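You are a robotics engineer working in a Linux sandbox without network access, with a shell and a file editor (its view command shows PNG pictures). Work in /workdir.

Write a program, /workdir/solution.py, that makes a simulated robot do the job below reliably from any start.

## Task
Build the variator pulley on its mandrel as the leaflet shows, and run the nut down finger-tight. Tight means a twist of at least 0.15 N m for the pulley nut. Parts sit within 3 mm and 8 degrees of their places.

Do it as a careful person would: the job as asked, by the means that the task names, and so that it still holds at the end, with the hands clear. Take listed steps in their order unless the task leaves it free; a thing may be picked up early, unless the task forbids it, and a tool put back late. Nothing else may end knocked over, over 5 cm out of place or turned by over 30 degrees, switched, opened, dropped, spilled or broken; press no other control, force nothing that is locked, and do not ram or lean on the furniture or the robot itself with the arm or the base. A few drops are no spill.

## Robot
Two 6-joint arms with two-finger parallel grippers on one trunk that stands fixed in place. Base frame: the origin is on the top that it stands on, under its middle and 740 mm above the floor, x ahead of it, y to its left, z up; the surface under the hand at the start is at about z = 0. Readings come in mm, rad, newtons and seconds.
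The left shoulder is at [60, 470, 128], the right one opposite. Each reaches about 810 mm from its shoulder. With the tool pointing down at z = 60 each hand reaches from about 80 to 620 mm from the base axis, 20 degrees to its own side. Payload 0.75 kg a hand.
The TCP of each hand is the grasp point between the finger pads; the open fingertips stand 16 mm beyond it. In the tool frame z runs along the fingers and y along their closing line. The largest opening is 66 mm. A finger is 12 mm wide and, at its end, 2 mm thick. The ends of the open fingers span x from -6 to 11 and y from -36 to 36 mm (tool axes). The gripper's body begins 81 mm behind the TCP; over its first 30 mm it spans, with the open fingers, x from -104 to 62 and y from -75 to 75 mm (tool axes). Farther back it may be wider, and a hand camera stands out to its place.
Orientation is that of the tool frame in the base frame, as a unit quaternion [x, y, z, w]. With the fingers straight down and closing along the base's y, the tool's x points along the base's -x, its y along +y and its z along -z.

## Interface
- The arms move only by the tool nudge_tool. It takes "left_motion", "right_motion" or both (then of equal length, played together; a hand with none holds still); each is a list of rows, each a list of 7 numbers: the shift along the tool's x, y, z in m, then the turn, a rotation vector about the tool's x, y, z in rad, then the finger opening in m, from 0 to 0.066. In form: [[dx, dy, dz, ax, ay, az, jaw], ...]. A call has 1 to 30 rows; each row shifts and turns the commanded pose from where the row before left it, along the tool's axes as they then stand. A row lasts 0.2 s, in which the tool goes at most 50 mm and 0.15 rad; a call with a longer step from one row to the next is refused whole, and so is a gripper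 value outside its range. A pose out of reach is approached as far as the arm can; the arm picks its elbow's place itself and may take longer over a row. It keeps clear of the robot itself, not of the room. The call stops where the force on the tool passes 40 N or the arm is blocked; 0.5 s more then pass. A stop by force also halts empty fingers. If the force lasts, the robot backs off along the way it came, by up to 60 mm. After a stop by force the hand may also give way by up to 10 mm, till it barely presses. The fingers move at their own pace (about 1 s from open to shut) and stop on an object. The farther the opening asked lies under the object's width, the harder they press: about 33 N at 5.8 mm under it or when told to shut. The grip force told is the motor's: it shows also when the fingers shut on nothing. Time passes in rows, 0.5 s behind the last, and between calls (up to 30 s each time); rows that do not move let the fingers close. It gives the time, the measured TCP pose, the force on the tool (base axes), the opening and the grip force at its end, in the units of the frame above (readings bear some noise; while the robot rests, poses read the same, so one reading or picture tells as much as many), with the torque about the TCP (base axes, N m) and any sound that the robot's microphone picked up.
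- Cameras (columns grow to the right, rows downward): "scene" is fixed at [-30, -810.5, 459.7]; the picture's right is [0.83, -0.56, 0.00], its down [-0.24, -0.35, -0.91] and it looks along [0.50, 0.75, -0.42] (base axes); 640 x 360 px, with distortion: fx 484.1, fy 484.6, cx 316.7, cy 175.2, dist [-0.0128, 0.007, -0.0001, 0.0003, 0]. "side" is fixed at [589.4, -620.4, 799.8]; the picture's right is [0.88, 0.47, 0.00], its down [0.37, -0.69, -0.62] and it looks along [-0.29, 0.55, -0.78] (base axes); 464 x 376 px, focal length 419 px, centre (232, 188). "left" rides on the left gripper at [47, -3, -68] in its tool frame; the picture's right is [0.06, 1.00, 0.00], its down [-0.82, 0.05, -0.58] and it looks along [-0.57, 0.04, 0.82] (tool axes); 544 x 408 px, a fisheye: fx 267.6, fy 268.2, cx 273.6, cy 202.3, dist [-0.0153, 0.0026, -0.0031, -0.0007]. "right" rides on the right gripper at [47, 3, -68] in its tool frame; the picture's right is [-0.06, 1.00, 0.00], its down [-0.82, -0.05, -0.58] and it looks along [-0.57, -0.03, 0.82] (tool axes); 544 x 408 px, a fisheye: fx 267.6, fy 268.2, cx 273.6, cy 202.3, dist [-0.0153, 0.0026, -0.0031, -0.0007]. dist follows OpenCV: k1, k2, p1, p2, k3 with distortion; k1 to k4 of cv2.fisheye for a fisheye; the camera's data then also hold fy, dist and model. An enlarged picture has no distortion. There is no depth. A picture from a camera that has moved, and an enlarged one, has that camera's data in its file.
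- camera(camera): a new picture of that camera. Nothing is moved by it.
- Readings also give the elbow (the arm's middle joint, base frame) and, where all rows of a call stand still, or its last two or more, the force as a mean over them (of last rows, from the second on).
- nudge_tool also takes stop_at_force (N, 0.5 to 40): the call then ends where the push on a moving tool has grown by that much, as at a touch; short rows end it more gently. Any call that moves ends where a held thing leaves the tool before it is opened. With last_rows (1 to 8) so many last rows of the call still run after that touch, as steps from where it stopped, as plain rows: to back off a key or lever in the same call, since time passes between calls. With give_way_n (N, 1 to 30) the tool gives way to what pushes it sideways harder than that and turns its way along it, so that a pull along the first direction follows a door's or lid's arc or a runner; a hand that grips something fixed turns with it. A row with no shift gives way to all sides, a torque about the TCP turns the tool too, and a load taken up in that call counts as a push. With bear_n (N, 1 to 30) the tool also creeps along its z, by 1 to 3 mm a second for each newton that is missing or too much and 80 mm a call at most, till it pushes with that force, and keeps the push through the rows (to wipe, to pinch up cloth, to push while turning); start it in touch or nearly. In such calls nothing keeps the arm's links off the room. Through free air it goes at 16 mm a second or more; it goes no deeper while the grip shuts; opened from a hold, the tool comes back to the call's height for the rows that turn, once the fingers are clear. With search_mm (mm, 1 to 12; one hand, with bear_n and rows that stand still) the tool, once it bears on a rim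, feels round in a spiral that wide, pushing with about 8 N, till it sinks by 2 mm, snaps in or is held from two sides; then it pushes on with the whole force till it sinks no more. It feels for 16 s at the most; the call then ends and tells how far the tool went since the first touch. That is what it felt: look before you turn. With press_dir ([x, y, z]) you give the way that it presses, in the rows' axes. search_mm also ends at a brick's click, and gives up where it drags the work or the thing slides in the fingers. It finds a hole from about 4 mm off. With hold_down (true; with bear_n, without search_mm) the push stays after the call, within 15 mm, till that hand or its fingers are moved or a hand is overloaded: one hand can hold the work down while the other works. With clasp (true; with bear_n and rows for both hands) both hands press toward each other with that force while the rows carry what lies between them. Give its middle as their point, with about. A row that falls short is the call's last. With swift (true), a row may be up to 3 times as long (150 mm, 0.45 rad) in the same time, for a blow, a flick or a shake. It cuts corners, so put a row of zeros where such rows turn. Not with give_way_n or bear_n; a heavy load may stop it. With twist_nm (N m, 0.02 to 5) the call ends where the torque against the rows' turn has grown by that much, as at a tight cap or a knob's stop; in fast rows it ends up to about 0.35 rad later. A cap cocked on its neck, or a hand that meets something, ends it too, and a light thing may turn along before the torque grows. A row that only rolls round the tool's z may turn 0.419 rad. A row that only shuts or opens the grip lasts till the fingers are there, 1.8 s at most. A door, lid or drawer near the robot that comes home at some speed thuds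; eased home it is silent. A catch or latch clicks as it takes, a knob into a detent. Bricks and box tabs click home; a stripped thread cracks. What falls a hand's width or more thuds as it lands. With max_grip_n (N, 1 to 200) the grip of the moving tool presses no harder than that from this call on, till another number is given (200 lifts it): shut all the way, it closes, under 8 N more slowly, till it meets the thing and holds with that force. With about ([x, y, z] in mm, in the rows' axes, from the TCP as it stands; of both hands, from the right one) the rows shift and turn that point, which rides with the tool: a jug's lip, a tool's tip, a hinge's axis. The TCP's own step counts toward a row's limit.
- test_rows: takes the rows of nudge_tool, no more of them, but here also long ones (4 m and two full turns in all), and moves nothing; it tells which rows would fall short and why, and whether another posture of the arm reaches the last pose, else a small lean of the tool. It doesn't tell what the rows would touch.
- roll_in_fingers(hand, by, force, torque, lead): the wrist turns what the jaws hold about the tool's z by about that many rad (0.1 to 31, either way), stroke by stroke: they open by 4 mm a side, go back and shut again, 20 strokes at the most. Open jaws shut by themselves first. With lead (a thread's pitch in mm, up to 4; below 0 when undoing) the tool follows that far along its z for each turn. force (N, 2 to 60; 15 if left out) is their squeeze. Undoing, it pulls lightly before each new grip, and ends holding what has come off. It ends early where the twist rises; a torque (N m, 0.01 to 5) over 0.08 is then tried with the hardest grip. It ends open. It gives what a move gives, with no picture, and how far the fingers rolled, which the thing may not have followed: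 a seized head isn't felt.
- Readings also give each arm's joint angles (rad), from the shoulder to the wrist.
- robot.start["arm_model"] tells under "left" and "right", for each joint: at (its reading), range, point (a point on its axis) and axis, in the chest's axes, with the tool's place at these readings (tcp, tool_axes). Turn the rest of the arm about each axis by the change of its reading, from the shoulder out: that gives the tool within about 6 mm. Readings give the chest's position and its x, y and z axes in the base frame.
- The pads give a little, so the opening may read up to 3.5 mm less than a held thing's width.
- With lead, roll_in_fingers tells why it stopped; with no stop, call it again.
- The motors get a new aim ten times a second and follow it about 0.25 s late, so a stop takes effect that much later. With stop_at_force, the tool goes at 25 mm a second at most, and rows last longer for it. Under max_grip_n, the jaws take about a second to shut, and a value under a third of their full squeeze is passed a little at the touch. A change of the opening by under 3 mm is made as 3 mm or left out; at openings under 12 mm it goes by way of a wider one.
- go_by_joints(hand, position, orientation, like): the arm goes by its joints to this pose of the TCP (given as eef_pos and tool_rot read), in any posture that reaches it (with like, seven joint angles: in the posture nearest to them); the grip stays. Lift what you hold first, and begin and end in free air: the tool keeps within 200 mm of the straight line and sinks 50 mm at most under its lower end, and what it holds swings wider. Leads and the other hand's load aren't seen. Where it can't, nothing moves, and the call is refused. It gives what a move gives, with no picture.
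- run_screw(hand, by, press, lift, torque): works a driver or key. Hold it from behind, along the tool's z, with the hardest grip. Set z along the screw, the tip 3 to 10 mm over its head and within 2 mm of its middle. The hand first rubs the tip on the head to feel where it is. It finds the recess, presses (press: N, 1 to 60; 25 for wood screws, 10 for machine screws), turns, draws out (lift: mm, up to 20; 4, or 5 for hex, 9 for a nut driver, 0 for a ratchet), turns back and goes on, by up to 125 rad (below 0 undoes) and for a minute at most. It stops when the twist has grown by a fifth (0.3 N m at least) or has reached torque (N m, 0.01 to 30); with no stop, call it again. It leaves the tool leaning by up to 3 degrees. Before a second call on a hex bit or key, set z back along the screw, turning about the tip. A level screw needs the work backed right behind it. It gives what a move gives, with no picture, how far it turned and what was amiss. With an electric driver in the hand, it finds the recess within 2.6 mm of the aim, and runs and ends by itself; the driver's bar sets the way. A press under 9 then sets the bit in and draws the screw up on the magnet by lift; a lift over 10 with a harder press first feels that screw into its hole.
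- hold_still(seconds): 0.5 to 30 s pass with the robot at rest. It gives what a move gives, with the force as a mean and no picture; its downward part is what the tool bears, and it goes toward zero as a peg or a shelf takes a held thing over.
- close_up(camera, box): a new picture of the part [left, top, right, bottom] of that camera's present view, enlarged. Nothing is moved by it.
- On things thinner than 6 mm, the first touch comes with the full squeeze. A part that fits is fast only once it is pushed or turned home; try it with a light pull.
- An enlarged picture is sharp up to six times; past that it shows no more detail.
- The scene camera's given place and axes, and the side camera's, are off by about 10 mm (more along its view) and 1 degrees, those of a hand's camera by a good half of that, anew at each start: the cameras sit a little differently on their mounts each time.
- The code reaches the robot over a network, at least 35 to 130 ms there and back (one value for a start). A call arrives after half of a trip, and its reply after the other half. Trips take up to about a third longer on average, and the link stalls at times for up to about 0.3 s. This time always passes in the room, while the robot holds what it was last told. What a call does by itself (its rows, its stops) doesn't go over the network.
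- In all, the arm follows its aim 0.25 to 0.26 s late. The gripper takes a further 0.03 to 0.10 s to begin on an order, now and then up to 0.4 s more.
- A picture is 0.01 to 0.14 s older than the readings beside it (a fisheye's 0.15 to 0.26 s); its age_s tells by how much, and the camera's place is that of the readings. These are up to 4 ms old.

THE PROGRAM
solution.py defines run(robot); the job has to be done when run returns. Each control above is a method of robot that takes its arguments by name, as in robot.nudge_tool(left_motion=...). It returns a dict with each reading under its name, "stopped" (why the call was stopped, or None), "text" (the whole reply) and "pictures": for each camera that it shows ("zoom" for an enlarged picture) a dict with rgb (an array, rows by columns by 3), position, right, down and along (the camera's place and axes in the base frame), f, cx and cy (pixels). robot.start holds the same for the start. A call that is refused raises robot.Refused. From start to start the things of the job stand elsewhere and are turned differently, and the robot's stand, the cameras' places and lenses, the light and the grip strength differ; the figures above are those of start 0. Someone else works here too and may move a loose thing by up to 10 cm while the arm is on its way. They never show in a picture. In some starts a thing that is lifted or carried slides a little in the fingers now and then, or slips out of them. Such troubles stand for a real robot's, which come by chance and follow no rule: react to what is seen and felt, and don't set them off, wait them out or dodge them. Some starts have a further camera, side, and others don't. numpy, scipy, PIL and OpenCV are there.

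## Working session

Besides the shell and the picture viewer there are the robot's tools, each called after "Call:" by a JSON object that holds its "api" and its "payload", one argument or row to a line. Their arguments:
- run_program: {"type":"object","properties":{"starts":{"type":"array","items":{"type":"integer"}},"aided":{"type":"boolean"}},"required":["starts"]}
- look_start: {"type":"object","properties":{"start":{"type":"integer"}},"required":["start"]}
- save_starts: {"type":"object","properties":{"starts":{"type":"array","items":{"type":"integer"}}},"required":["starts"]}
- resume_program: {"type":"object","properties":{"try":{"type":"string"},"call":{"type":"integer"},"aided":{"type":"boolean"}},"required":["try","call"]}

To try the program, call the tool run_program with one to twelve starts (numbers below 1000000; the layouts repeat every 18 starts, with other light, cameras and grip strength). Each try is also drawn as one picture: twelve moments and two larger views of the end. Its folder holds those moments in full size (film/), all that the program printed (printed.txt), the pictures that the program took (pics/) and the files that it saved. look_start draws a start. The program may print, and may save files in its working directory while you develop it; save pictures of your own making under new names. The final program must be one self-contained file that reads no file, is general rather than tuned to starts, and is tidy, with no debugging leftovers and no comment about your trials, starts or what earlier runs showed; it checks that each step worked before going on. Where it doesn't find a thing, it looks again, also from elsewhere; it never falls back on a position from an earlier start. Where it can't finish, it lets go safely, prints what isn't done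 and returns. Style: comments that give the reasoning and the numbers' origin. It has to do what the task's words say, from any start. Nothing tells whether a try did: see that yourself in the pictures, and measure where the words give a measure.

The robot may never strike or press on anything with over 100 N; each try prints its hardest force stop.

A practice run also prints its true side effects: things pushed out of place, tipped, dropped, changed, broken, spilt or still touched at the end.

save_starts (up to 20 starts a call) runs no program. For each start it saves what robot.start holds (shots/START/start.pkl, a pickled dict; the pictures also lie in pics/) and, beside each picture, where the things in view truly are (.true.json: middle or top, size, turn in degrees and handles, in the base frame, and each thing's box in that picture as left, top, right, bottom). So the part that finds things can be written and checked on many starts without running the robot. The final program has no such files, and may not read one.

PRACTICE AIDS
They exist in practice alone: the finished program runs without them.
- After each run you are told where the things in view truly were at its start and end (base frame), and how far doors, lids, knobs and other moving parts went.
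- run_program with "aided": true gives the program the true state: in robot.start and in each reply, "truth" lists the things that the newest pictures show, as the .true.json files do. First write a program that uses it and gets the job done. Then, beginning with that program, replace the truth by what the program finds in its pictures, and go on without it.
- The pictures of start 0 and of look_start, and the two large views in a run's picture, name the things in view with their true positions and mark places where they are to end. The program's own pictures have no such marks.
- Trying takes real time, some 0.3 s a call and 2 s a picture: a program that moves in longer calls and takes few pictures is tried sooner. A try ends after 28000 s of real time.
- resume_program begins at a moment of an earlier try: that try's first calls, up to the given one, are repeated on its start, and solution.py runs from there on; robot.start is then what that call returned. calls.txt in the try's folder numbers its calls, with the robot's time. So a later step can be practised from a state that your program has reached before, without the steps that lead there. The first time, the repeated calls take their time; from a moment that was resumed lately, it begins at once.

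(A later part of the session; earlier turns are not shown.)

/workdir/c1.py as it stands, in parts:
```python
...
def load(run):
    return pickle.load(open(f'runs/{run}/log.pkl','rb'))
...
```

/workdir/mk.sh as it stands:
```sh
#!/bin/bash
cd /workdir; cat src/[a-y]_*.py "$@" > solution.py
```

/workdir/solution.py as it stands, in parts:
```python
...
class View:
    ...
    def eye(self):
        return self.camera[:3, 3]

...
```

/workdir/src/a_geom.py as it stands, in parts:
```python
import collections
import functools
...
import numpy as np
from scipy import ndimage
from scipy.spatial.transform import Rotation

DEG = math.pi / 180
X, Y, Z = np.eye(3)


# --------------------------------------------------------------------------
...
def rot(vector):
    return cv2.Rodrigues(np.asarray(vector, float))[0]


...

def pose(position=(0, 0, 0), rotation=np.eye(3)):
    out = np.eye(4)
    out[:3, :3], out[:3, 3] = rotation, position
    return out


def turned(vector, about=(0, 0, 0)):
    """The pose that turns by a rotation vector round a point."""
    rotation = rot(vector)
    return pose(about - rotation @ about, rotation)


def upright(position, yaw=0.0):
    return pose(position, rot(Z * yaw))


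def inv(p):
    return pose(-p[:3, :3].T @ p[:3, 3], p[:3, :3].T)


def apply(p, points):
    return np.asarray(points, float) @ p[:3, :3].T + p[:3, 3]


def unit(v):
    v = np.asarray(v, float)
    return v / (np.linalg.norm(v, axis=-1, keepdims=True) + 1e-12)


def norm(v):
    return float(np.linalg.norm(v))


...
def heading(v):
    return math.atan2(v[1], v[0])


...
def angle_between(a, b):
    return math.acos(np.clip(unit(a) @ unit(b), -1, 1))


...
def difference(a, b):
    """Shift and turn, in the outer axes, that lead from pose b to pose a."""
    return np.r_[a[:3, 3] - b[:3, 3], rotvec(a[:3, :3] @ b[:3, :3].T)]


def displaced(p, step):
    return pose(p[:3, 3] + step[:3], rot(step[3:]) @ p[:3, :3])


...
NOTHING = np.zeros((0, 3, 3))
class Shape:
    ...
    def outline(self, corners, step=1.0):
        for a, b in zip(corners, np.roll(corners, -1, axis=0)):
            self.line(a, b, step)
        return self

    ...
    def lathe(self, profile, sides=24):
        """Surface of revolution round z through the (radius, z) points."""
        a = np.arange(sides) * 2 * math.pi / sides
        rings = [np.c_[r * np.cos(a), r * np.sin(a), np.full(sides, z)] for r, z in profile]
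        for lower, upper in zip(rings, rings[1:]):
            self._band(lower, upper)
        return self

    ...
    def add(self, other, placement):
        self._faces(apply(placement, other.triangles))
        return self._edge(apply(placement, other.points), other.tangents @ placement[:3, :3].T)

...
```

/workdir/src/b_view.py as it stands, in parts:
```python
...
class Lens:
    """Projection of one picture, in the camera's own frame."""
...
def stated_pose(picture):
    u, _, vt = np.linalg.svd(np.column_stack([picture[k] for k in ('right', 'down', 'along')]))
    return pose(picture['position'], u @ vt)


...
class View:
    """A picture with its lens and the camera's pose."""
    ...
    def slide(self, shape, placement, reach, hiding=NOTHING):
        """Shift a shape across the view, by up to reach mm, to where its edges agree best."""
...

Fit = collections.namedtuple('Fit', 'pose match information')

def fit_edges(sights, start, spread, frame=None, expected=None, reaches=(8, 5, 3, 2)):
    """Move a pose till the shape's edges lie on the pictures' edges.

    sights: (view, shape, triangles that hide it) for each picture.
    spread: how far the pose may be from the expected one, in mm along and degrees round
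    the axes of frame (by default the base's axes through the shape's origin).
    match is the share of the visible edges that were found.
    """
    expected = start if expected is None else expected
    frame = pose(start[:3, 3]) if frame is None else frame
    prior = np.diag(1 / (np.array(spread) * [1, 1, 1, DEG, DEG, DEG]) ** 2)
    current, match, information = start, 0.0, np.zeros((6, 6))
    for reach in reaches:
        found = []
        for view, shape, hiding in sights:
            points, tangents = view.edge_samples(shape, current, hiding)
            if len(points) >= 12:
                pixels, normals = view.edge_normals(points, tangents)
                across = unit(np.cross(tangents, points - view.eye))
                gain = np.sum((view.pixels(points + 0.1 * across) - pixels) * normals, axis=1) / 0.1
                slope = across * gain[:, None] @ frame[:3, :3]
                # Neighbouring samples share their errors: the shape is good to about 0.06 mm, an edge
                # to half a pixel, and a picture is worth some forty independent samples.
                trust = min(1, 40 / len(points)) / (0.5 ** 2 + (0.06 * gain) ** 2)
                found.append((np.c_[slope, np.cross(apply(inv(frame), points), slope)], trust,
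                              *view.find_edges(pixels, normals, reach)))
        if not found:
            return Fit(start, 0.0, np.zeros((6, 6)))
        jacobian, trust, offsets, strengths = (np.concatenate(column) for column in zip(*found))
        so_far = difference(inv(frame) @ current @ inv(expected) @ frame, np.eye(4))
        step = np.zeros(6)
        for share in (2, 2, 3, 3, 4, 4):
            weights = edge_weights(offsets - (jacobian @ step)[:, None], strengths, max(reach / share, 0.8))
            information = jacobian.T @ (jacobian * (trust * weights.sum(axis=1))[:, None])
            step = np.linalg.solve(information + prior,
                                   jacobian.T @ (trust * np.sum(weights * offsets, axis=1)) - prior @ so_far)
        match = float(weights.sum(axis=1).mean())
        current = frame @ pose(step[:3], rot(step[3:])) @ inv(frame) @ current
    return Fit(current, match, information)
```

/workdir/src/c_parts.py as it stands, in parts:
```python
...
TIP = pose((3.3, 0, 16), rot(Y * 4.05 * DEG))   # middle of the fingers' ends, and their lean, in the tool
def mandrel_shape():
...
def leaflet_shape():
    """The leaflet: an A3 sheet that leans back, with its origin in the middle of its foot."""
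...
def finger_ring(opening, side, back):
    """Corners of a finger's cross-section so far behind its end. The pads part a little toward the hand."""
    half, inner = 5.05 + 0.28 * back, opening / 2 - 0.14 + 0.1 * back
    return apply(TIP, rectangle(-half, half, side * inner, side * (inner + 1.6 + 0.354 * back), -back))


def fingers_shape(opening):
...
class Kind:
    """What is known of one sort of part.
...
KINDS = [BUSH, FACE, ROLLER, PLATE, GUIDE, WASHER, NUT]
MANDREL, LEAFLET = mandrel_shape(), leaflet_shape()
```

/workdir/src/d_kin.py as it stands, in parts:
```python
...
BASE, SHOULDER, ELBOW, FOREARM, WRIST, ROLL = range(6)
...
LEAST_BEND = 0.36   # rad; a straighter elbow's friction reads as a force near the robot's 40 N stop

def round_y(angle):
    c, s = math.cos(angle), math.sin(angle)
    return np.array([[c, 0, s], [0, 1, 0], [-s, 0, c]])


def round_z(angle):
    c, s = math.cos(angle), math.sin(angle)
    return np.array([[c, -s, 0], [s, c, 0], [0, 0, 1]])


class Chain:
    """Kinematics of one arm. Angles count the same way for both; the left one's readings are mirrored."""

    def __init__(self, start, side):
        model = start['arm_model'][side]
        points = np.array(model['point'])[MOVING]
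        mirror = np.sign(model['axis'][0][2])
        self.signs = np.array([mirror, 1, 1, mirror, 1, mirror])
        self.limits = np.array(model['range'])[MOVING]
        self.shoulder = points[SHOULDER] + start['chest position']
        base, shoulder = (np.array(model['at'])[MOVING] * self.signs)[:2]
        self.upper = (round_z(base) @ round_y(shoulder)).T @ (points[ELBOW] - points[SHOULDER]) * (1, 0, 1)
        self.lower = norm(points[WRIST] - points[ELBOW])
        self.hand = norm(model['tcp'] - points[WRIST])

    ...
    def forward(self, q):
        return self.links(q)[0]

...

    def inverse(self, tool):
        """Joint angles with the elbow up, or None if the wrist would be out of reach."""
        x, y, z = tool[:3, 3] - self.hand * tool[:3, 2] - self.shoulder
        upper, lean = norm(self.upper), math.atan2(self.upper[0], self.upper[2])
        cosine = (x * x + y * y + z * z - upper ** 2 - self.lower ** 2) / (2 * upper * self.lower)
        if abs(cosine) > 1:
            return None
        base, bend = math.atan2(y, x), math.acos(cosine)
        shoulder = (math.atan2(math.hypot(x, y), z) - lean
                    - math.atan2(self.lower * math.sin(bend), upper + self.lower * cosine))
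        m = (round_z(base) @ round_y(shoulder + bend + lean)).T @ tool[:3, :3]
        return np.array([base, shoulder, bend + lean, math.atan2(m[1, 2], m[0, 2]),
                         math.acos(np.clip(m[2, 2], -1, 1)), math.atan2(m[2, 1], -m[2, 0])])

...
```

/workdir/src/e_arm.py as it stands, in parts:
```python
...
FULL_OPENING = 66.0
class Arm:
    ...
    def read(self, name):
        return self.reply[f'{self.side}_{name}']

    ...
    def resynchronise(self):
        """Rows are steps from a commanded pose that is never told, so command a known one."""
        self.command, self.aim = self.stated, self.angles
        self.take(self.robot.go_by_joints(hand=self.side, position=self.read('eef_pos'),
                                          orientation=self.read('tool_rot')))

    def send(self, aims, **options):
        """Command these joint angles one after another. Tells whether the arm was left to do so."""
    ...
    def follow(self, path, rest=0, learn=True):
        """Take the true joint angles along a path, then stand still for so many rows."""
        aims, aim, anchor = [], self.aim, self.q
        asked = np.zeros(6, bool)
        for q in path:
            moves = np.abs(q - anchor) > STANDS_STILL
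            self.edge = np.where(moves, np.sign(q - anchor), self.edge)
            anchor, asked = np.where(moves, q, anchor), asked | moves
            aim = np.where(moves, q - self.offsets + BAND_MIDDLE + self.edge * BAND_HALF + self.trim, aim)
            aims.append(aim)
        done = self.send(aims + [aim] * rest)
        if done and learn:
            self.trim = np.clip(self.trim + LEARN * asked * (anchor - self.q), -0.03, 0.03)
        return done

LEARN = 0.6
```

```bash
cd /workdir && python3 - <<'E'
import re
p='src/a_geom.py'; s=open(p).read()
s=s.replace('''def pose(position=(0, 0, 0), rotation=np.eye(3)):
    out = np.eye(4)
    out[:3, :3], out[:3, 3] = rotation, position
    return out
''','''def spin(axis, angles):
    """Rotation matrices round one axis by an angle or an array of them."""
    x, y, z = axis
    cross = np.array([[0, -z, y], [z, 0, -x], [-y, x, 0]])
    angles = np.asarray(angles)[..., None, None]
    return np.eye(3) + np.sin(angles) * cross + (1 - np.cos(angles)) * (cross @ cross)


def pose(position=(0, 0, 0), rotation=np.eye(3)):
    """A pose, or a stack of them if positions or rotations come as stacks."""
    out = np.zeros(np.broadcast_shapes(np.shape(position)[:-1], np.shape(rotation)[:-2]) + (4, 4))
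    out[..., :3, :3], out[..., :3, 3], out[..., 3, 3] = rotation, position, 1
    return out
''')
s=s.replace('''    return pose(position, rot(Z * yaw))


def inv(p):
    return pose(-p[:3, :3].T @ p[:3, 3], p[:3, :3].T)
''','''    return pose(position, spin(Z, yaw))


def raised(p, height):
    return pose(Z * height) @ p
''')
s=s.replace("X, Y, Z = np.eye(3)\n","X, Y, Z = np.eye(3)\ninv = np.linalg.inv\n")
s=s.replace("from scipy import ndimage\n","from scipy import ndimage\nfrom scipy.optimize import least_squares\n")
open(p,'w').write(s)

p='src/d_kin.py'; s=open(p).read()
a=s.index('def round_y'); b=s.index('class Chain')
s=s[:a]+s[b:]
s=s.replace('round_z(','spin(Z, ').replace('round_y(','spin(Y, ')
a=s.index('    def inverse'); 
s=s[:a]+'''    def inverse(self, tools):
        """Joint angles with the elbow up, for a pose or a stack of them; nan where out of reach."""
        x, y, z = np.moveaxis(tools[..., :3, 3] - self.hand * tools[..., :3, 2] - self.shoulder, -1, 0)
        upper = norm(self.upper)
        cosine = (x * x + y * y + z * z - upper ** 2 - self.lower ** 2) / (2 * upper * self.lower)
        base, bend = np.arctan2(y, x), np.arccos(np.where(abs(cosine) <= 1, cosine, np.nan))
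        shoulder = (np.arctan2(np.hypot(x, y), z) - self.straight
                    - np.arctan2(self.lower * np.sin(bend), upper + self.lower * np.cos(bend)))
        elbow = bend + self.straight
        m = spin(Y, -shoulder - elbow) @ spin(Z, -base) @ tools[..., :3, :3]
        return np.stack([base, shoulder, elbow, np.arctan2(m[..., 1, 2], m[..., 0, 2]),
                         np.arccos(np.clip(m[..., 2, 2], -1, 1)), np.arctan2(m[..., 2, 1], -m[..., 2, 0])], axis=-1)

    def reaching(self, tool):
        """Joint angles that put the TCP there, leaning the tool outward if the arm is too short otherwise."""
        upper = norm(self.upper)
        longest = math.sqrt(upper ** 2 + self.lower ** 2 + 2 * upper * self.lower * math.cos(LEAST_BEND))
        out = tool[:3, 3] - self.shoulder
        cosine = (out @ out + self.hand ** 2 - longest ** 2) / (2 * norm(out) * self.hand)
        lean = angle_between(tool[:3, 2], out) - math.acos(np.clip(cosine, -1, 1))
        if lean > 0:
            tool = turned(unit(np.cross(tool[:3, 2], out)) * lean, tool[:3, 3]) @ tool
        return self.inverse(tool)

    def allows(self, q, margin=0.12):
        """Whether the angles are within range, with room for the readings' offsets."""
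        return np.all((q > self.limits[:, 0] + margin) & (q < self.limits[:, 1] - margin), axis=-1)

    def strain(self, tools):
        """How awkward poses are: 0 for an easy one with the fingers straight down, inf if out of reach."""
        q = self.inverse(tools)
        bend = q[..., ELBOW] - self.straight
        lean = np.arccos(np.clip(-tools[..., 2, 2], -1, 1))
        strain = (lean / (30 * DEG)) ** 2 + (np.maximum(0.9 - bend, 0) / 0.3) ** 2 + (q[..., ROLL] / 3) ** 4
        return np.where(self.allows(q, 0.3) & (bend > LEAST_BEND + 0.08), strain, np.inf)
'''
s=s.replace("        self.lower = norm(","        self.straight = math.atan2(self.upper[0], self.upper[2])    # the elbow's angle when it is straight\n        self.lower = norm(")
open(p,'w').write(s)

p='src/e_arm.py'; s=open(p).read()
s=s.replace("\nLEARN = 0.6\n","").replace("self.trim + LEARN *","self.trim + 0.6 *")
open(p,'w').write(s)
E
tail -5 src/e_arm.py; cat m5.py | head -40; python3 - <<'E'
import pickle
st=pickle.load(open('/workdir/shots/0/start.pkl','rb')); print(st['text'][:1500])
E
```

```text
            aims.append(aim)
        done = self.send(aims + [aim] * rest)
        if done and learn:
            self.trim = np.clip(self.trim + 0.6 * asked * (anchor - self.q), -0.03, 0.03)
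        return done
from dev import *
def finger(jaw,x0=-6,x1=6,t=2,si=.05,so=.3,sa=.24,sb=.24,zt=16,g=0,L=45,wz=16,wa=.24,wx=0):
    s=Shape()
    for sg in(1,-1):
        def ring(d): return np.array([(x0-sa*d,sg*(jaw/2+g+si*d),zt-d),(x1+sb*d,sg*(jaw/2+g+si*d),zt-d),(x1+sb*d,sg*(jaw/2+g+t+so*d),zt-d),(x0-sa*d,sg*(jaw/2+g+t+so*d),zt-d)])
        a,b=ring(0),ring(L)
        s.block(a,ring(70)).outline(a,.41)
        for p,q in zip(a,b): s.line(p,q,1.03)
        for k in(1,-1):
            s.line((wx,sg*(jaw/2+g+si*wz),zt-wz),(wx+k*wa*(L-wz),sg*(jaw/2+g+si*L),zt-L),1.03)
    return s
def sfit(make,par,free,views,jaws,poses,group,reaches,verbose=True):
    par=dict(par); poses=[p.copy() for p in poses]
    for reach in reaches:
        n=len(free)+6*len(poses); rows=[]
        for v,jaw,gi in zip(views,jaws,group):
            sh=make(jaw,**par); T=poses[gi]
            P,Tn=sh.points,sh.tangents; seen=v.sees(apply(T,P),apply(T,sh.triangles),.3)
            P,Tn=P[seen],Tn[seen]
            px,nr=v.edge_normals(apply(T,P),Tn@T[:3,:3].T); off,st=v.find_edges(px,nr,reach)
            J=np.zeros((len(P),n))
            for j,k in enumerate(free):
                P2=make(jaw,**{**par,k:par[k]+1e-5}).points
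                if len(P2)==len(seen): J[:,j]=np.sum((v.pixels(apply(T,P2[seen]))-px)*nr,1)/1e-5
            for j in range(6):
                d=np.zeros(6);d[j]=1e-4
                J[:,len(free)+6*gi+j]=np.sum((v.pixels(apply(displaced(T,d),P))-px)*nr,1)/1e-4
            rows.append((J,off,st))
        J,off,st=[np.vstack(a) for a in zip(*rows)]
        x=np.zeros(n); damp=np.r_[[1000 if k[0]=='s' or k=='wa' else .1 for k in free],np.tile([.01,.01,.01,1000,1000,1000],len(poses))]
        for sp in [reach/2,reach/2,reach/3,reach/3,reach/4,reach/4]:
            sp=max(sp,.7); w=edge_weights(off-(J@x)[:,None],st,sp); ws=w.sum(1)
            x=np.linalg.solve(J.T@(J*ws[:,None])/sp**2+np.diag(damp),J.T@(w*off).sum(1)/sp**2)
        for j,k in enumerate(free): par[k]+=x[j]
        poses=[displaced(T,x[len(free)+6*i:][:6]) for i,T in enumerate(poses)]
    C=np.linalg.inv(J.T@(J*ws[:,None])/sp**2+np.diag(damp))
    if verbose: print('match',ws.mean().round(2),'rms',np.sqrt((w*(off-(J@x)[:,None])**2).sum()/w.sum()).round(2),{k:(round(float(par[k]),3),round(float(C[j,j]**.5),3)) for j,k in enumerate(free)})
    return par,poses
import inspect
par={k:v.default for k,v in inspect.signature(finger).parameters.items() if k!='jaw'}
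t: 0.0
left_eef_pos: [396.0, 470.7, 252.9]
left_tool_rot: [0.001, 1.0, 0.001, -0.008]
left_contact_force: [0.1, -0.1, 0.0]
left_wrist_torque: [0.0, -0.01, 0.02]
left_grip_width: 65.9
left_finger_force: 0.0
left_joint angles: [-0.002, -0.065, 0.0, 1.566, -0.002, 1.658, -0.003]
left_elbow: [99.9, 469.9, 431.1]
right_eef_pos: [317.5, -336.5, 257.3]
right_tool_rot: [-0.001, 1.0, -0.004, -0.005]
right_contact_force: [0.3, 0.3, -0.1]
right_wrist_torque: [0.04, -0.02, 0.02]
right_grip_width: 65.9
right_finger_force: 0.1
right_joint angles: [0.48, -0.216, 0.0, 1.71, -0.002, 1.66, 0.476]
right_elbow: [53.9, -473.1, 434.0]
chest position: [0.1, -0.0, 128.1]
chest axes: [[1.0, -0.0002, 0.0], [0.0002, 1.0, 0.0], [0.0, 0.0, 1.0]]
```

```bash
cd /workdir && python3 - <<'E'
p='src/b_view.py'; s=open(p).read()
s=s.replace("Fit = collections.namedtuple('Fit', 'pose match information')","Fit = collections.namedtuple('Fit', 'pose match support')")
s=s.replace('''    match is the share of the visible edges that were found.
''','''    match is the share of the visible edges that were found. support weighs the edges found
    against those missed, so that of two poses that both match, the one that explains more wins.
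''')
s=s.replace("current, match, information = start, 0.0, np.zeros((6, 6))","current = start")
s=s.replace("return Fit(start, 0.0, np.zeros((6, 6)))","return Fit(start, 0.0, 0.0)")
s=s.replace('''        match = float(weights.sum(axis=1).mean())
''','')
s=s.replace('''    return Fit(current, match, information)''','''    found = weights.sum(axis=1)
    return Fit(current, float(found.mean()), float(np.sum(found - 0.4)))


def best_fits(view, shape, guesses, spread, reach, hiding=NOTHING, keep=3):
    """Fits from the most promising of several guesses, each up to reach mm off; the best comes first."""
    slid = sorted((view.slide(shape, guess, reach, hiding) + (guess,) for guess in guesses), key=lambda s: -s[0])
    fits = [fit_edges([(view, shape, hiding)], start, spread, reaches=(12, 8, 5, 3, 2),
                      expected=pose(np.r_[start[:2, 3], guess[2, 3]], guess[:3, :3])) for _, start, guess in slid[:keep]]
    return sorted(fits, key=lambda fit: -fit.support)''')
open(p,'w').write(s)
p='src/c_parts.py'; s=open(p).read()
s=s.replace("MANDREL, LEAFLET = mandrel_shape(), leaflet_shape()","MANDREL = Kind('mandrel', 1, mandrel_shape(), [], [Z], 2)\nLEAFLET = Kind('leaflet', 1, leaflet_shape(), [], [Z], 1)")
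open(p,'w').write(s)
E
cat > src/f_room.py <<'E'


# --------------------------------------------------------------------------
# What stands where, and where a hand fits between it.
# --------------------------------------------------------------------------

CORNER, EXTENT = np.array([-250, -700]), (1100, 1400)    # the mapped piece of table, one cell a mm
TIGHT, ROOMY, PASSING = 1, 4, 14    # mm round the fingers: least, liked, and on the move
BODY_MARGIN = 10                    # more for the gripper's body, whose shape is known less well


class Setback(Exception):
    """A step didn't work, but another look or another way may."""


class Part:
    def __init__(self, kind, placement):
        self.kind, self.pose, self.built = kind, placement, False

    @property
    def middle(self):
        return apply(self.pose, self.kind.middle)

    @property
    def triangles(self):
        return apply(self.pose, self.kind.shape.triangles)


def triangles_of(parts):
    return np.concatenate([NOTHING] + [part.triangles for part in parts])


def box_points(low, high, step):
    """Points over the surface of a box."""
    axes = [np.linspace(a, b, math.ceil((b - a) / step) + 1) for a, b in zip(low, high)]
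    points = np.array(list(itertools.product(*axes)))
    return points[np.any((points == low) | (points == high), axis=1)]


# The gripper's rail, its motor housing and the camera, in the tool's frame.
BODY = np.vstack([box_points((-35, -75, -130), (35, 75, -81), 25), box_points((-108, -30, -150), (-55, 30, -88), 25),
                  box_points((35, -18, -110), (62, 18, -62), 25)])


@functools.cache
def finger_points(opening):
    points = []
    for side, back in itertools.product((-1, 1), (0, 3, 6, 10, 15, 21, 28, 38, 50, 65, 80)):
        ring = finger_ring(opening, side, back)
        points.append(Shape().outline(ring, 2.5 + back / 5).points)
        points.append(ring)
    return np.vstack(points)


def stand_triangles(chains):
    """The robot's own feet: a pole that leans back, and a plate with a turret under each arm."""
    shape = Shape().lathe([(46, 0), (46, 42), (0, 42)]).lathe([(28, 42), (28, 600), (0, 600)])
    shape.box((-250, -24, 0), (0, 24, 600))
    for chain in chains:
        foot = Shape().lathe([(105, 0), (105, 20), (0, 20)]).lathe([(72, 20), (72, 170), (0, 170)])
        shape.add(foot.box((-230, -60, 0), (0, 60, 70)), pose(chain.shoulder * (1, 1, 0)))
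    return shape.triangles


class Heights:
    """How high things reach over each spot. What is clear at one height is clear above it too."""

    def __init__(self, ground, triangles):
        painted = np.zeros(EXTENT, np.float32)
        tops = triangles[..., 2].max(axis=1)
        corners = np.int32(np.round((triangles[..., :2] - CORNER)[..., ::-1] * 16))
        for i in np.argsort(tops):
            cv2.fillConvexPoly(painted, corners[i], float(tops[i]), shift=4)
        self.maps = {0: np.maximum(painted, ground)}

    def under(self, points, margin=0):
        if margin not in self.maps:
            self.maps[margin] = cv2.dilate(self.maps[0], np.ones((2 * margin + 1,) * 2))
        cells = np.clip(np.int32(points[..., :2] - CORNER + 0.5), 0, np.subtract(EXTENT, 1))
        return self.maps[margin][cells[..., 0], cells[..., 1]]

    def clears(self, tools, points, margin):
        """For each of a stack of poses, whether points that ride on it keep their distance from everything."""
        placed = np.float32(points) @ np.float32(tools[:, :3, :3]).swapaxes(1, 2) + tools[:, None, :3, 3]
        return np.all(placed[..., 2] >= self.under(placed, margin) + margin - 1, axis=1)

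    def admits(self, tools, opening, margin):
        return (self.clears(tools, finger_points(round(opening)), margin)
                & self.clears(tools, BODY, margin + BODY_MARGIN))


class Room:
    def __init__(self, chains):
        self.stand = stand_triangles(chains)
        self.ground = np.zeros(EXTENT, np.float32)     # the trays
        self.mandrel = self.leaflet = None
        self.parts = []

    def things(self, without=None):
        return [thing for thing in [self.mandrel, self.leaflet] + self.parts if thing and thing is not without]

    def heights(self, without=None):
        return Heights(self.ground, np.concatenate([self.stand, triangles_of(self.things(without))]))
E
cat > src/g_hand.py <<'E'


# --------------------------------------------------------------------------
# A hand: an arm with its fingers and its camera.
# --------------------------------------------------------------------------

DOWN = np.diag([-1.0, 1, -1])      # fingers straight down, the camera on the robot's side
SIGHT = unit((-0.22, 0, 1))        # in the tool: the middle of what the camera sees past the fingers
LOOK_TURNS = np.array([spin(Z, way) @ spin(Y, lean * DEG) @ spin(Z, roll - way) @ DOWN
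                       for lean, ways in ((0, 1), (15, 8), (30, 12), (45, 12))
                       for way in np.arange(ways) * 2 * math.pi / ways for roll in np.arange(12) * 30 * DEG])


class Hand(Arm):
    def __init__(self, robot, side):
        start = robot.start
        tool = pose(start[f'{side}_eef_pos'], Rotation.from_quat(start[f'{side}_tool_rot']).as_matrix())
        self.mount = inv(tool) @ stated_pose(start['pictures'][side])
        self.lens = Lens(start['pictures'][side])
        self.load = self.hold = None       # the part in the fingers, and its pose in the tool
        self.room = self.other = None
        self.parked = False
        super().__init__(robot, side)

    @property
    def camera(self):
        return self.tool @ self.mount

    def look(self, point=None, radius=None):
        """A picture of all that the camera sees, or an enlarged one of a ball round a point."""
        if point is None:
            picture = self.robot.camera(camera=self.side)['pictures'][self.side]
        else:
            ball = apply(inv(self.camera), point) + radius * np.vstack([np.eye(3), -np.eye(3)])
            pixels = self.lens.pixels(ball)
            low, high = pixels.min(axis=0), pixels.max(axis=0)
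            # Boxes under a sixth of the picture show no more, and wide ones come out too stretched.
            half = np.clip(np.max(high - low) / 2, 46, 150)
            middle = np.clip((low + high) / 2, half, self.lens.size - half)
            box = np.int32(np.round(np.r_[middle - half, middle + half])).tolist()
            picture = self.robot.close_up(camera=self.side, box=box)['pictures']['zoom']
        view = View(picture, self.camera)
        view.blockers = apply(self.tool, fingers_shape(self.read('grip_width')).triangles)
        return view

    def set_fingers(self, opening):
        self.opening = opening
        self.send([self.aim] * 3)
        return self.read('grip_width')

    def find_fingers(self):
        """Learn how the camera sits on its mount from how the fingers look in it."""
        sights = []
        for opening in (20, 44):
            shape = fingers_shape(self.set_fingers(opening))
            view = self.look(apply(self.tool, (0, 0, 5)), 40)
            view.camera, view.blockers = self.mount, NOTHING
            sights.append((view, shape, NOTHING))
        self.opening = FULL_OPENING
        view, shape, _ = sights[-1]
        depth = unit(TIP[:3, 3] - view.eye)
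        slid = sorted((view.slide(shape, pose(depth * d), 14) for d in range(-12, 13, 2)), key=lambda s: -s[0])
        fit = max((fit_edges(sights, start, [8, 8, 8, 1, 1, 1], expected=np.eye(4), reaches=(12, 8, 5, 3, 2))
                   for _, start in slid[:4]), key=lambda fit: fit.match)
        if fit.match > 0.5:
            self.mount = inv(fit.pose) @ self.mount
        return fit.match

    def upward(self, q, height):
        """The path straight up from some angles till the TCP is that high."""
        tool = self.chain.forward(q)
        rise = max(height - tool[2, 3], 0)
        return [self.chain.reaching(raised(tool, h)) for h in np.linspace(0, rise, math.ceil(rise / 20) + 1)[1:]]

    def across(self, start, end):
        """The path by joints between two sets of angles, in steps that fit a row."""
        shift = norm(self.chain.forward(end)[:3, 3] - self.chain.forward(start)[:3, 3])
        return list(np.linspace(start, end, math.ceil(max(shift / 30, np.abs(end - start).max() / 0.11, 1)) + 1))

    def passes(self, path, heights):
        tools = np.array([self.chain.forward(q) for q in path])
        free = heights.admits(tools, max(self.opening, self.read('grip_width')), PASSING)
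        if self.load:
            free &= heights.clears(tools, apply(self.hold, self.load.kind.corners), PASSING)
        return free.all()

    def travel(self, tool):
        """Go to a pose: up, across as low as is clear, and down."""
        if not self.other.parked:
            self.other.park()
        self.parked = False
        self.route(tool)

    def park(self):
        """Stand in front of the arm's own shoulder, out of the other hand's way."""
        self.route(pose(self.chain.shoulder * (1, 1, 0) + (240, 0, 270), DOWN))
        self.parked = True

    def route(self, tool):
        goal, heights = self.chain.reaching(tool), self.room.heights(self.load)
        for height in range(0, 340, 15):
            up, down = self.upward(self.q, height), self.upward(goal, height)[::-1] + [goal]
            start = up[-1] if up else self.q
            if self.chain.allows(np.array(up + down)).all():
                middle = self.across(start, down[0])
                if self.passes(middle, heights):
                    break
        else:
            raise Setback('there is no clear way')
        for leg, last in ((up, False), (middle[1:], len(down) == 1), (down[1:], True)):
            if leg and not self.follow(leg, rest=2 * last, learn=last):
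                raise Setback(f"the {self.side} hand was stopped: {self.reply['stopped']}")
            if leg and norm(self.tool[:3, 3] - self.chain.forward(leg[-1])[:3, 3]) > 15:
                self.resynchronise()
                raise Setback(f'the {self.side} hand fell short')

    def viewpoints(self, point, distance, without=None):
        """Poses from which the camera sees a point from so far, and how awkward each is."""
        sights = LOOK_TURNS @ SIGHT
        tools = pose(point - distance * sights - LOOK_TURNS @ self.mount[:3, 3], LOOK_TURNS)
        heights = self.room.heights(without)
        line = self.mount[:3, 3] + np.arange(0, distance - 45, 6)[:, None] * SIGHT
        free = heights.admits(tools, FULL_OPENING, 2 * PASSING) & heights.clears(tools, line, ROOMY)
        return tools, np.where(free, self.chain.strain(tools), np.inf), sights
E
cat > src/h_calibrate.py <<'E'


# --------------------------------------------------------------------------
# The joints read a few degrees off. Pictures of the mandrel from several
# postures tell by how much, and at the same time where the mandrel stands.
# --------------------------------------------------------------------------

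OFFSET_SPREAD = np.array([0.7, 0.7, 0.7, 2.5, 2.5, 2.5]) * DEG
MOUNT_SPREAD = np.array([0.7, 0.7, 0.7, 0.3 * DEG, 0.3 * DEG, 0.3 * DEG])     # left after find_fingers
SIGHTING_SPREAD = np.array([0.6, 0.6, 0.6, 0.2 * DEG, 0.2 * DEG, 0.2 * DEG])


class Calibration:
    def __init__(self, hands, mandrel):
        self.hands, self.mandrel = hands, mandrel
        self.mounts = [hand.mount for hand in hands]
        self.sightings = []      # (hand's number, its joint readings, the mandrel's middle in its camera)

    def solve(self):
        def misfits(x):
            joints, mounts = x[3:].reshape(2, -1, 6)
            middle = upright((x[0], x[1], self.mandrel.kind.middle[2]), x[2])
            seen = [difference(self.hands[i].chain.forward(angles + joints[i])
                               @ displaced(self.mounts[i], mounts[i]) @ there, middle) / SIGHTING_SPREAD
                    for i, angles, there in self.sightings]
            return np.r_[np.ravel(seen), np.ravel(joints / OFFSET_SPREAD), np.ravel(mounts / MOUNT_SPREAD)]

        start = np.r_[self.mandrel.pose[:2, 3], heading(self.mandrel.pose[:, 0]), np.zeros(24)]
        x = least_squares(misfits, start, loss='soft_l1', x_scale='jac').x
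        self.mandrel.pose = upright((x[0], x[1], 0), x[2])
        for hand, mount, joints, step in zip(self.hands, self.mounts, *x[3:].reshape(2, -1, 6)):
            hand.offsets, hand.mount = joints, displaced(mount, step)
        return misfits(x)

    def sight(self, hand, first):
        mandrel = self.mandrel
        view = hand.look(mandrel.middle - Z * 15, 125 if first else 95)
        depth = unit(mandrel.middle - view.eye)
        guesses = [pose(depth * d) @ mandrel.pose @ turned(Z * yaw * DEG)
                   for d in ((-24, -16, -8, 0, 8, 16, 24) if first else (-8, 0, 8)) for yaw in (-6, -3, 0, 3, 6)]
        fit = best_fits(view, mandrel.kind.shape, guesses, [30, 30, 30, 4, 4, 4], 50 if first else 25)[0]
        fit = fit_edges([(view, mandrel.kind.shape, NOTHING)], fit.pose, [30, 30, 30, 4, 4, 4])
        say('sight', hand.side, round(fit.match, 2), difference(fit.pose, mandrel.pose) / [1, 1, 1, DEG, DEG, DEG])
        if fit.match < 0.6:
            return False
        self.sightings.append((self.hands.index(hand), hand.angles,
                               inv(view.camera) @ fit.pose @ pose(mandrel.kind.middle)))
        self.solve()
        return True

    def run(self, hand, wanted=5):
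        """Look from postures that are easy and unlike each other."""
        tried, good = [], 0
        while good < wanted and len(tried) < 3 * wanted:
            tools, strain, _ = hand.viewpoints(self.mandrel.middle - Z * 15, 225 if good else 270, self.mandrel)
            for earlier in tried:
                alike = np.sum(tools[:, :3, :3] * earlier, axis=(1, 2))
                strain = strain + 3 * np.exp(2 * (alike - 3))
            tried.append(tools[strain.argmin(), :3, :3])
            with contextlib.suppress(Setback):
                hand.travel(tools[strain.argmin()])
                good += self.sight(hand, first=not good)
        return good >= 3
E
sed -i 's/^import collections$/import collections\nimport contextlib/' src/a_geom.py
cat > x1.py <<'E'
import pickle,time,sys
np.set_printoptions(precision=2,suppress=True,linewidth=200)
OUT=open('out.txt','w')
def say(*a): print(*a,file=OUT,flush=True)
E
cat > e.py <<'E'
def run(robot):
    t0=time.time()
    hands=[Hand(robot,'left'),Hand(robot,'right')]; room=Room([h.chain for h in hands])
    for h,o in zip(hands,hands[::-1]): h.room,h.other=room,o
    T=robot.start['truth']; c=np.mean([t['centre'] for t in T if t['name']=='roller weight'],0)
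    for h in hands: h.park()
    for h in hands: say(h.side,h.find_fingers(),h.mount[:3,3])
    shots=[]
    for h in hands:
        y=np.sign(h.chain.shoulder[1])*220
        for x,lean in ((340,-18),(320,0),(190,0),(110,10)):
            h.travel(pose((x,y,290),spin(Y,lean*DEG)@DOWN)); v=h.look()
            shots.append((h,h.angles,v.rgb,h.read('grip_width')))
    room.mandrel=Part(MANDREL,upright((c[0]+88,c[1]+200,0)))
    l=[t for t in T if t['name']=='leaflet'][0]
    room.leaflet=Part(LEAFLET,upright(np.array(l['centre'])*(1,1,0),(l['yaw']+90)*DEG)@pose(-X*96))
    cal=Calibration(hands,room.mandrel)
    for h in hands[::-1]: say(cal.run(h))
    r=cal.solve(); say(r[:-24].reshape(-1,6).std(0),r[-24:].reshape(4,6)); say(room.mandrel.pose[:3,3],[h.offsets/DEG for h in hands])
    W=[(h.side,h.chain.forward(a+h.offsets),h.mount,rgb,w) for h,a,rgb,w in shots]
    Zs=[]
    for t in T:
        if t['name']=='leaflet' or (t['name']=='roller weight' and sum(z[0]['name']=='roller weight' for z in Zs)>=2): continue
        Zs.append((t,[]))
    for h in hands[::-1]:
      for t,vs in Zs:
        p=np.array(t['centre'])
        if (p[1]>0)!=(h.side=='left'): continue
        done=[]
        for k in range(3 if t['name'] in('slide guide','thick washer') else 1):
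            tools,st,si=h.viewpoints(p,170 if t['size'][0]<50 else 200)
            st=st+((np.arccos(-si[:,2])-30*DEG)/(10*DEG))**2+sum(4*np.exp(6*(si@d-1)) for d in done)+np.abs(h.chain.inverse(tools)-h.q).max(1)*.2
            i=np.nanargmin(st); done.append(si[i])
            try: h.travel(tools[i])
            except Setback as e: say(t['name'],e,h.reply['text'][:300]); continue
            pc=robot.close_up
            box=[]
            def spy(**k):
                r=pc(**k); box.append(r['pictures']['zoom']); return r
            robot.close_up=spy; v=h.look(p,max(t['size'])/2+18); robot.close_up=pc
            vs.append((box[0],h.tool,h.mount))
    pickle.dump(dict(wide=W,zoom=Zs,truth=T,mandrel=room.mandrel.pose,lens={h.side:robot.start['pictures'][h.side] for h in hands}),open('data.pkl','wb'))
    say(time.time()-t0,h.reply['t'])
E
./mk.sh x1.py e.py; cat >> dev.py <<'E'
def say(*a): print(*a)
E
cat > t.py <<'E'
from dev import *
import time
st=pickle.load(open('shots/0/start.pkl','rb'))
class R:
    start=st
    def go_by_joints(s,**k): return st
    def nudge_tool(s,**k): return st
r=R(); hands=[Hand(r,'left'),Hand(r,'right')]; room=Room([h.chain for h in hands])
for h,o in zip(hands,hands[::-1]): h.room,h.other=room,o
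h=hands[1]; print(h.chain.inverse(h.tool)-h.q,len(BODY),len(finger_points(30)))
room.mandrel=Part(MANDREL,upright((398,-115,0))); room.leaflet=Part(LEAFLET,upright((527,-153,0)))
t=time.time(); H=room.heights(); print(time.time()-t)
for h in hands:
    t=time.time(); T,s,_=h.viewpoints(room.mandrel.middle-Z*15,225,room.mandrel); print(time.time()-t,np.isfinite(s).sum(),np.sort(s)[:10])
    try: h.park()
    except Setback as e: print(e)
E
OMP_NUM_THREADS=1 python3 t.py
```

```text
[ 0.  0.  0.  0. -0.  0.] 156 288
0.1358354091644287
0.31336522102355957 63 [1.   1.   1.   1.01 1.02 1.08 1.08 1.24 1.24 1.4 ]
the left hand fell short
0.058325767517089844 180 [0.03 0.03 0.05 0.06 0.08 0.14 0.17 0.25 0.25 0.25]
the right hand fell short
```

Call:
{"api": "run_program", "payload": {
  "starts": [19,25,27,30,31,35],
  "aided": true
}}

```text
start 19: the program ran to its end; ended at 222 s after 95 calls; force stops 0; side effects: none; picture: runs/013_start19/film.png
truly, at the start (base frame, mm): steel bush middle [213.0, 307.0, 17.0], turned -43.0 degrees; sliding pulley face middle [213.0, -48.0, 19.0], turned 168.0 degrees; ramp plate middle [255.0, 119.0, 5.0], turned -107.0 degrees; roller weight middle [291.0, -220.0, 17.0], turned -90.0 degrees; roller weight middle [291.0, -265.0, 17.0], turned -90.0 degrees; roller weight middle [291.0, -310.0, 17.0], turned -90.0 degrees; roller weight middle [329.0, -220.0, 17.0], turned -90.0 degrees; roller weight middle [329.0, -265.0, 17.0], turned -90.0 degrees; roller weight middle [329.0, -310.0, 17.0], turned -90.0 degrees; slide guide middle [348.0, 52.0, 10.0], turned -111.0 degrees; slide guide middle [283.0, -411.0, 10.0], turned 108.0 degrees; slide guide middle [131.0, -215.0, 10.0], turned 73.0 degrees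; thick washer middle [417.0, -344.0, 18.0], turned -90.0 degrees; pulley nut middle [504.0, 149.0, 7.0], turned 31.0 degrees; leaflet middle [576.0, -120.0, 133.0], turned -94.0 degrees
truly, at the end (base frame, mm): steel bush middle [213.0, 307.0, 17.0], turned -43.0 degrees; sliding pulley face middle [213.0, -48.0, 19.0], turned 168.0 degrees; ramp plate middle [255.0, 119.0, 5.0], turned -107.0 degrees; roller weight middle [291.0, -220.0, 17.0], turned -90.0 degrees; roller weight middle [291.0, -265.0, 17.0], turned -90.0 degrees; roller weight middle [291.0, -310.0, 17.0], turned -90.0 degrees; roller weight middle [329.0, -220.0, 17.0], turned -90.0 degrees; roller weight middle [329.0, -265.0, 17.0], turned -90.0 degrees; roller weight middle [329.0, -310.0, 17.0], turned -90.0 degrees; slide guide middle [348.0, 52.0, 10.0], turned -111.0 degrees; slide guide middle [283.0, -411.0, 10.0], turned 108.0 degrees; slide guide middle [131.0, -215.0, 10.0], turned 73.0 degrees; thick washer middle [417.0, -344.0, 18.0], turned -90.0 degrees; pulley nut middle [504.0, 149.0, 7.0], turned 31.0 degrees; leaflet middle [576.0, -120.0, 133.0], turned -94.0 degrees

start 25: the program ran to its end; ended at 225 s after 95 calls; force stops 0; side effects: none; picture: runs/013_start25/film.png
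truly, at the start (base frame, mm): steel bush middle [332.0, 207.0, 17.0], turned -57.0 degrees; sliding pulley face middle [208.0, 309.0, 19.0], turned 175.0 degrees; ramp plate middle [377.0, 472.0, 5.0], turned 92.0 degrees; roller weight middle [141.0, -70.0, 17.0], turned -90.0 degrees; roller weight middle [141.0, -115.0, 17.0], turned -90.0 degrees; roller weight middle [141.0, -160.0, 17.0], turned -90.0 degrees; roller weight middle [179.0, -70.0, 17.0], turned -90.0 degrees; roller weight middle [179.0, -115.0, 17.0], turned -90.0 degrees; roller weight middle [179.0, -160.0, 17.0], turned -90.0 degrees; slide guide middle [106.0, 79.0, 10.0], turned 28.0 degrees; slide guide middle [346.0, -212.0, 10.0], turned 96.0 degrees; slide guide middle [-45.0, -60.0, 10.0], turned 108.0 degrees; thick washer middle [267.0, -194.0, 18.0], turned -90.0 degrees; pulley nut middle [327.0, -40.0, 7.0], turned -60.0 degrees; leaflet middle [471.0, 30.0, 133.0], turned -89.0 degrees
truly, at the end (base frame, mm): steel bush middle [332.0, 207.0, 17.0], turned -57.0 degrees; sliding pulley face middle [208.0, 309.0, 19.0], turned 175.0 degrees; ramp plate middle [377.0, 472.0, 5.0], turned 92.0 degrees; roller weight middle [141.0, -70.0, 17.0], turned -90.0 degrees; roller weight middle [141.0, -115.0, 17.0], turned -90.0 degrees; roller weight middle [141.0, -160.0, 17.0], turned -90.0 degrees; roller weight middle [179.0, -70.0, 17.0], turned -90.0 degrees; roller weight middle [179.0, -115.0, 17.0], turned -90.0 degrees; roller weight middle [179.0, -160.0, 17.0], turned -90.0 degrees; slide guide middle [106.0, 79.0, 10.0], turned 28.0 degrees; slide guide middle [346.0, -212.0, 10.0], turned 96.0 degrees; slide guide middle [-45.0, -60.0, 10.0], turned 108.0 degrees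; thick washer middle [267.0, -194.0, 18.0], turned -90.0 degrees; pulley nut middle [327.0, -40.0, 7.0], turned -60.0 degrees; leaflet middle [471.0, 30.0, 133.0], turned -89.0 degrees

start 27: the program ran to its end; ended at 233 s after 96 calls; force stops 0; side effects: none; picture: runs/013_start27/film.png
truly, at the start (base frame, mm): steel bush middle [291.0, 364.0, 17.0], turned -120.0 degrees; sliding pulley face middle [253.0, 140.0, 19.0], turned 79.0 degrees; ramp plate middle [432.0, 345.0, 5.0], turned 18.0 degrees; roller weight middle [291.0, -120.0, 17.0], turned -90.0 degrees; roller weight middle [296.0, -165.0, 17.0], turned -89.0 degrees; roller weight middle [295.0, -210.0, 17.0], turned -90.0 degrees; roller weight middle [329.0, -120.0, 17.0], turned -90.0 degrees; roller weight middle [329.0, -165.0, 17.0], turned -90.0 degrees; roller weight middle [329.0, -210.0, 17.0], turned -90.0 degrees; slide guide middle [466.0, -152.0, 10.0], turned 33.0 degrees; slide guide middle [421.0, 139.0, 6.0], turned 83.0 degrees; slide guide middle [283.0, 51.0, 10.0], turned -62.0 degrees; thick washer middle [410.0, -186.0, 13.0], turned -89.0 degrees; pulley nut middle [481.0, -59.0, 7.0], turned 53.0 degrees; leaflet middle [627.0, 2.0, 133.0], turned -91.0 degrees
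truly, at the end (base frame, mm): steel bush middle [291.0, 364.0, 17.0], turned -120.0 degrees; sliding pulley face middle [253.0, 140.0, 19.0], turned 79.0 degrees; ramp plate middle [432.0, 345.0, 5.0], turned 18.0 degrees; roller weight middle [291.0, -120.0, 17.0], turned -90.0 degrees; roller weight middle [296.0, -165.0, 17.0], turned -89.0 degrees; roller weight middle [295.0, -210.0, 17.0], turned -90.0 degrees; roller weight middle [329.0, -120.0, 17.0], turned -90.0 degrees; roller weight middle [329.0, -165.0, 17.0], turned -90.0 degrees; roller weight middle [329.0, -210.0, 17.0], turned -90.0 degrees; slide guide middle [466.0, -152.0, 10.0], turned 33.0 degrees; slide guide middle [421.0, 139.0, 6.0], turned 83.0 degrees; slide guide middle [283.0, 51.0, 10.0], turned -62.0 degrees; thick washer middle [410.0, -186.0, 13.0], turned -89.0 degrees; pulley nut middle [481.0, -59.0, 7.0], turned 53.0 degrees; leaflet middle [627.0, 2.0, 133.0], turned -91.0 degrees

start 30: the program ran to its end; ended at 220 s after 97 calls; force stops 0; side effects: none; picture: runs/013_start30/film.png
truly, at the start (base frame, mm): steel bush middle [45.0, 324.0, 17.0], turned 5.0 degrees; sliding pulley face middle [169.0, 254.0, 19.0], turned 74.0 degrees; ramp plate middle [344.0, 382.0, 5.0], turned 153.0 degrees; roller weight middle [191.0, -120.0, 17.0], turned -90.0 degrees; roller weight middle [192.0, -165.0, 17.0], turned -87.0 degrees; roller weight middle [199.0, -210.0, 17.0], turned -94.0 degrees; roller weight middle [223.0, -120.0, 17.0], turned -88.0 degrees; roller weight middle [229.0, -165.0, 17.0], turned -90.0 degrees; roller weight middle [229.0, -210.0, 17.0], turned -90.0 degrees; slide guide middle [130.0, 70.0, 10.0], turned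 46.0 degrees; slide guide middle [367.0, 57.0, 6.0], turned 118.0 degrees; slide guide middle [378.0, -58.0, 10.0], turned -128.0 degrees; thick washer middle [316.0, -244.0, 18.0], turned -89.0 degrees; pulley nut middle [310.0, 228.0, 7.0], turned 124.0 degrees; leaflet middle [504.0, -53.0, 133.0], turned -90.0 degrees
truly, at the end (base frame, mm): steel bush middle [45.0, 324.0, 17.0], turned 5.0 degrees; sliding pulley face middle [169.0, 254.0, 19.0], turned 74.0 degrees; ramp plate middle [344.0, 382.0, 5.0], turned 153.0 degrees; roller weight middle [191.0, -120.0, 17.0], turned -90.0 degrees; roller weight middle [192.0, -165.0, 17.0], turned -87.0 degrees; roller weight middle [199.0, -210.0, 17.0], turned -94.0 degrees; roller weight middle [223.0, -120.0, 17.0], turned -88.0 degrees; roller weight middle [229.0, -165.0, 17.0], turned -90.0 degrees; roller weight middle [229.0, -210.0, 17.0], turned -90.0 degrees; slide guide middle [130.0, 70.0, 10.0], turned 46.0 degrees; slide guide middle [367.0, 57.0, 6.0], turned 118.0 degrees; slide guide middle [378.0, -58.0, 10.0], turned -128.0 degrees; thick washer middle [316.0, -244.0, 18.0], turned -89.0 degrees; pulley nut middle [310.0, 228.0, 7.0], turned 124.0 degrees; leaflet middle [504.0, -53.0, 133.0], turned -90.0 degrees

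start 31: the program ran to its end; ended at 235 s after 106 calls; force stops 1, the hardest at 40 N; side effects: none; picture: runs/013_start31/film.png
truly, at the start (base frame, mm): steel bush middle [223.0, 274.0, 17.0], turned 21.0 degrees; sliding pulley face middle [124.0, 134.0, 19.0], turned 93.0 degrees; ramp plate middle [322.0, 274.0, 5.0], turned -42.0 degrees; roller weight middle [191.0, -220.0, 17.0], turned -90.0 degrees; roller weight middle [191.0, -265.0, 17.0], turned -90.0 degrees; roller weight middle [191.0, -310.0, 17.0], turned -90.0 degrees; roller weight middle [229.0, -220.0, 17.0], turned -90.0 degrees; roller weight middle [229.0, -265.0, 17.0], turned -90.0 degrees; roller weight middle [229.0, -310.0, 17.0], turned -90.0 degrees; slide guide middle [383.0, -166.0, 10.0], turned -148.0 degrees; slide guide middle [372.0, -239.0, 10.0], turned 110.0 degrees; slide guide middle [492.0, -277.0, 10.0], turned 58.0 degrees; thick washer middle [311.0, -277.0, 12.0], turned -101.0 degrees; pulley nut middle [80.0, -41.0, 7.0], turned 164.0 degrees; leaflet middle [527.0, -19.0, 133.0], turned -86.0 degrees
truly, at the end (base frame, mm): steel bush middle [223.0, 274.0, 17.0], turned 21.0 degrees; sliding pulley face middle [124.0, 134.0, 19.0], turned 93.0 degrees; ramp plate middle [322.0, 274.0, 5.0], turned -42.0 degrees; roller weight middle [191.0, -220.0, 17.0], turned -90.0 degrees; roller weight middle [191.0, -265.0, 17.0], turned -90.0 degrees; roller weight middle [191.0, -310.0, 17.0], turned -90.0 degrees; roller weight middle [229.0, -220.0, 17.0], turned -90.0 degrees; roller weight middle [229.0, -265.0, 17.0], turned -90.0 degrees; roller weight middle [229.0, -310.0, 17.0], turned -90.0 degrees; slide guide middle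 [383.0, -166.0, 10.0], turned -148.0 degrees; slide guide middle [372.0, -239.0, 10.0], turned 110.0 degrees; slide guide middle [492.0, -277.0, 10.0], turned 58.0 degrees; thick washer middle [311.0, -277.0, 12.0], turned -101.0 degrees; pulley nut middle [80.0, -41.0, 7.0], turned 164.0 degrees; leaflet middle [527.0, -19.0, 133.0], turned -86.0 degrees

start 35: the program ran to its end; ended at 196 s after 92 calls; force stops 0; side effects: none; picture: runs/013_start35/film.png
truly, at the start (base frame, mm): steel bush middle [186.0, -75.0, 17.0], turned 88.0 degrees; sliding pulley face middle [341.0, 120.0, 19.0], turned -106.0 degrees; ramp plate middle [141.0, 213.0, 5.0], turned -66.0 degrees; roller weight middle [191.0, -220.0, 17.0], turned -90.0 degrees; roller weight middle [191.0, -265.0, 17.0], turned -90.0 degrees; roller weight middle [191.0, -310.0, 17.0], turned -90.0 degrees; roller weight middle [229.0, -220.0, 17.0], turned -90.0 degrees; roller weight middle [229.0, -265.0, 17.0], turned -90.0 degrees; roller weight middle [229.0, -310.0, 17.0], turned -90.0 degrees; slide guide middle [137.0, -65.0, 10.0], turned -20.0 degrees; slide guide middle [39.0, -115.0, 10.0], turned -6.0 degrees; slide guide middle [373.0, -357.0, 10.0], turned 138.0 degrees; thick washer middle [321.0, -296.0, 14.0], turned -107.0 degrees; pulley nut middle [303.0, 240.0, 7.0], turned 33.0 degrees; leaflet middle [532.0, -84.0, 133.0], turned -90.0 degrees
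truly, at the end (base frame, mm): steel bush middle [186.0, -75.0, 17.0], turned 88.0 degrees; sliding pulley face middle [341.0, 120.0, 19.0], turned -106.0 degrees; ramp plate middle [141.0, 213.0, 5.0], turned -66.0 degrees; roller weight middle [191.0, -220.0, 17.0], turned -90.0 degrees; roller weight middle [191.0, -265.0, 17.0], turned -90.0 degrees; roller weight middle [191.0, -310.0, 17.0], turned -90.0 degrees; roller weight middle [229.0, -220.0, 17.0], turned -90.0 degrees; roller weight middle [229.0, -265.0, 17.0], turned -90.0 degrees; roller weight middle [229.0, -310.0, 17.0], turned -90.0 degrees; slide guide middle [137.0, -65.0, 10.0], turned -20.0 degrees; slide guide middle [39.0, -115.0, 10.0], turned -6.0 degrees; slide guide middle [373.0, -357.0, 10.0], turned 138.0 degrees; thick washer middle [321.0, -296.0, 14.0], turned -107.0 degrees; pulley nut middle [303.0, 240.0, 7.0], turned 33.0 degrees; leaflet middle [532.0, -84.0, 133.0], turned -90.0 degrees
```

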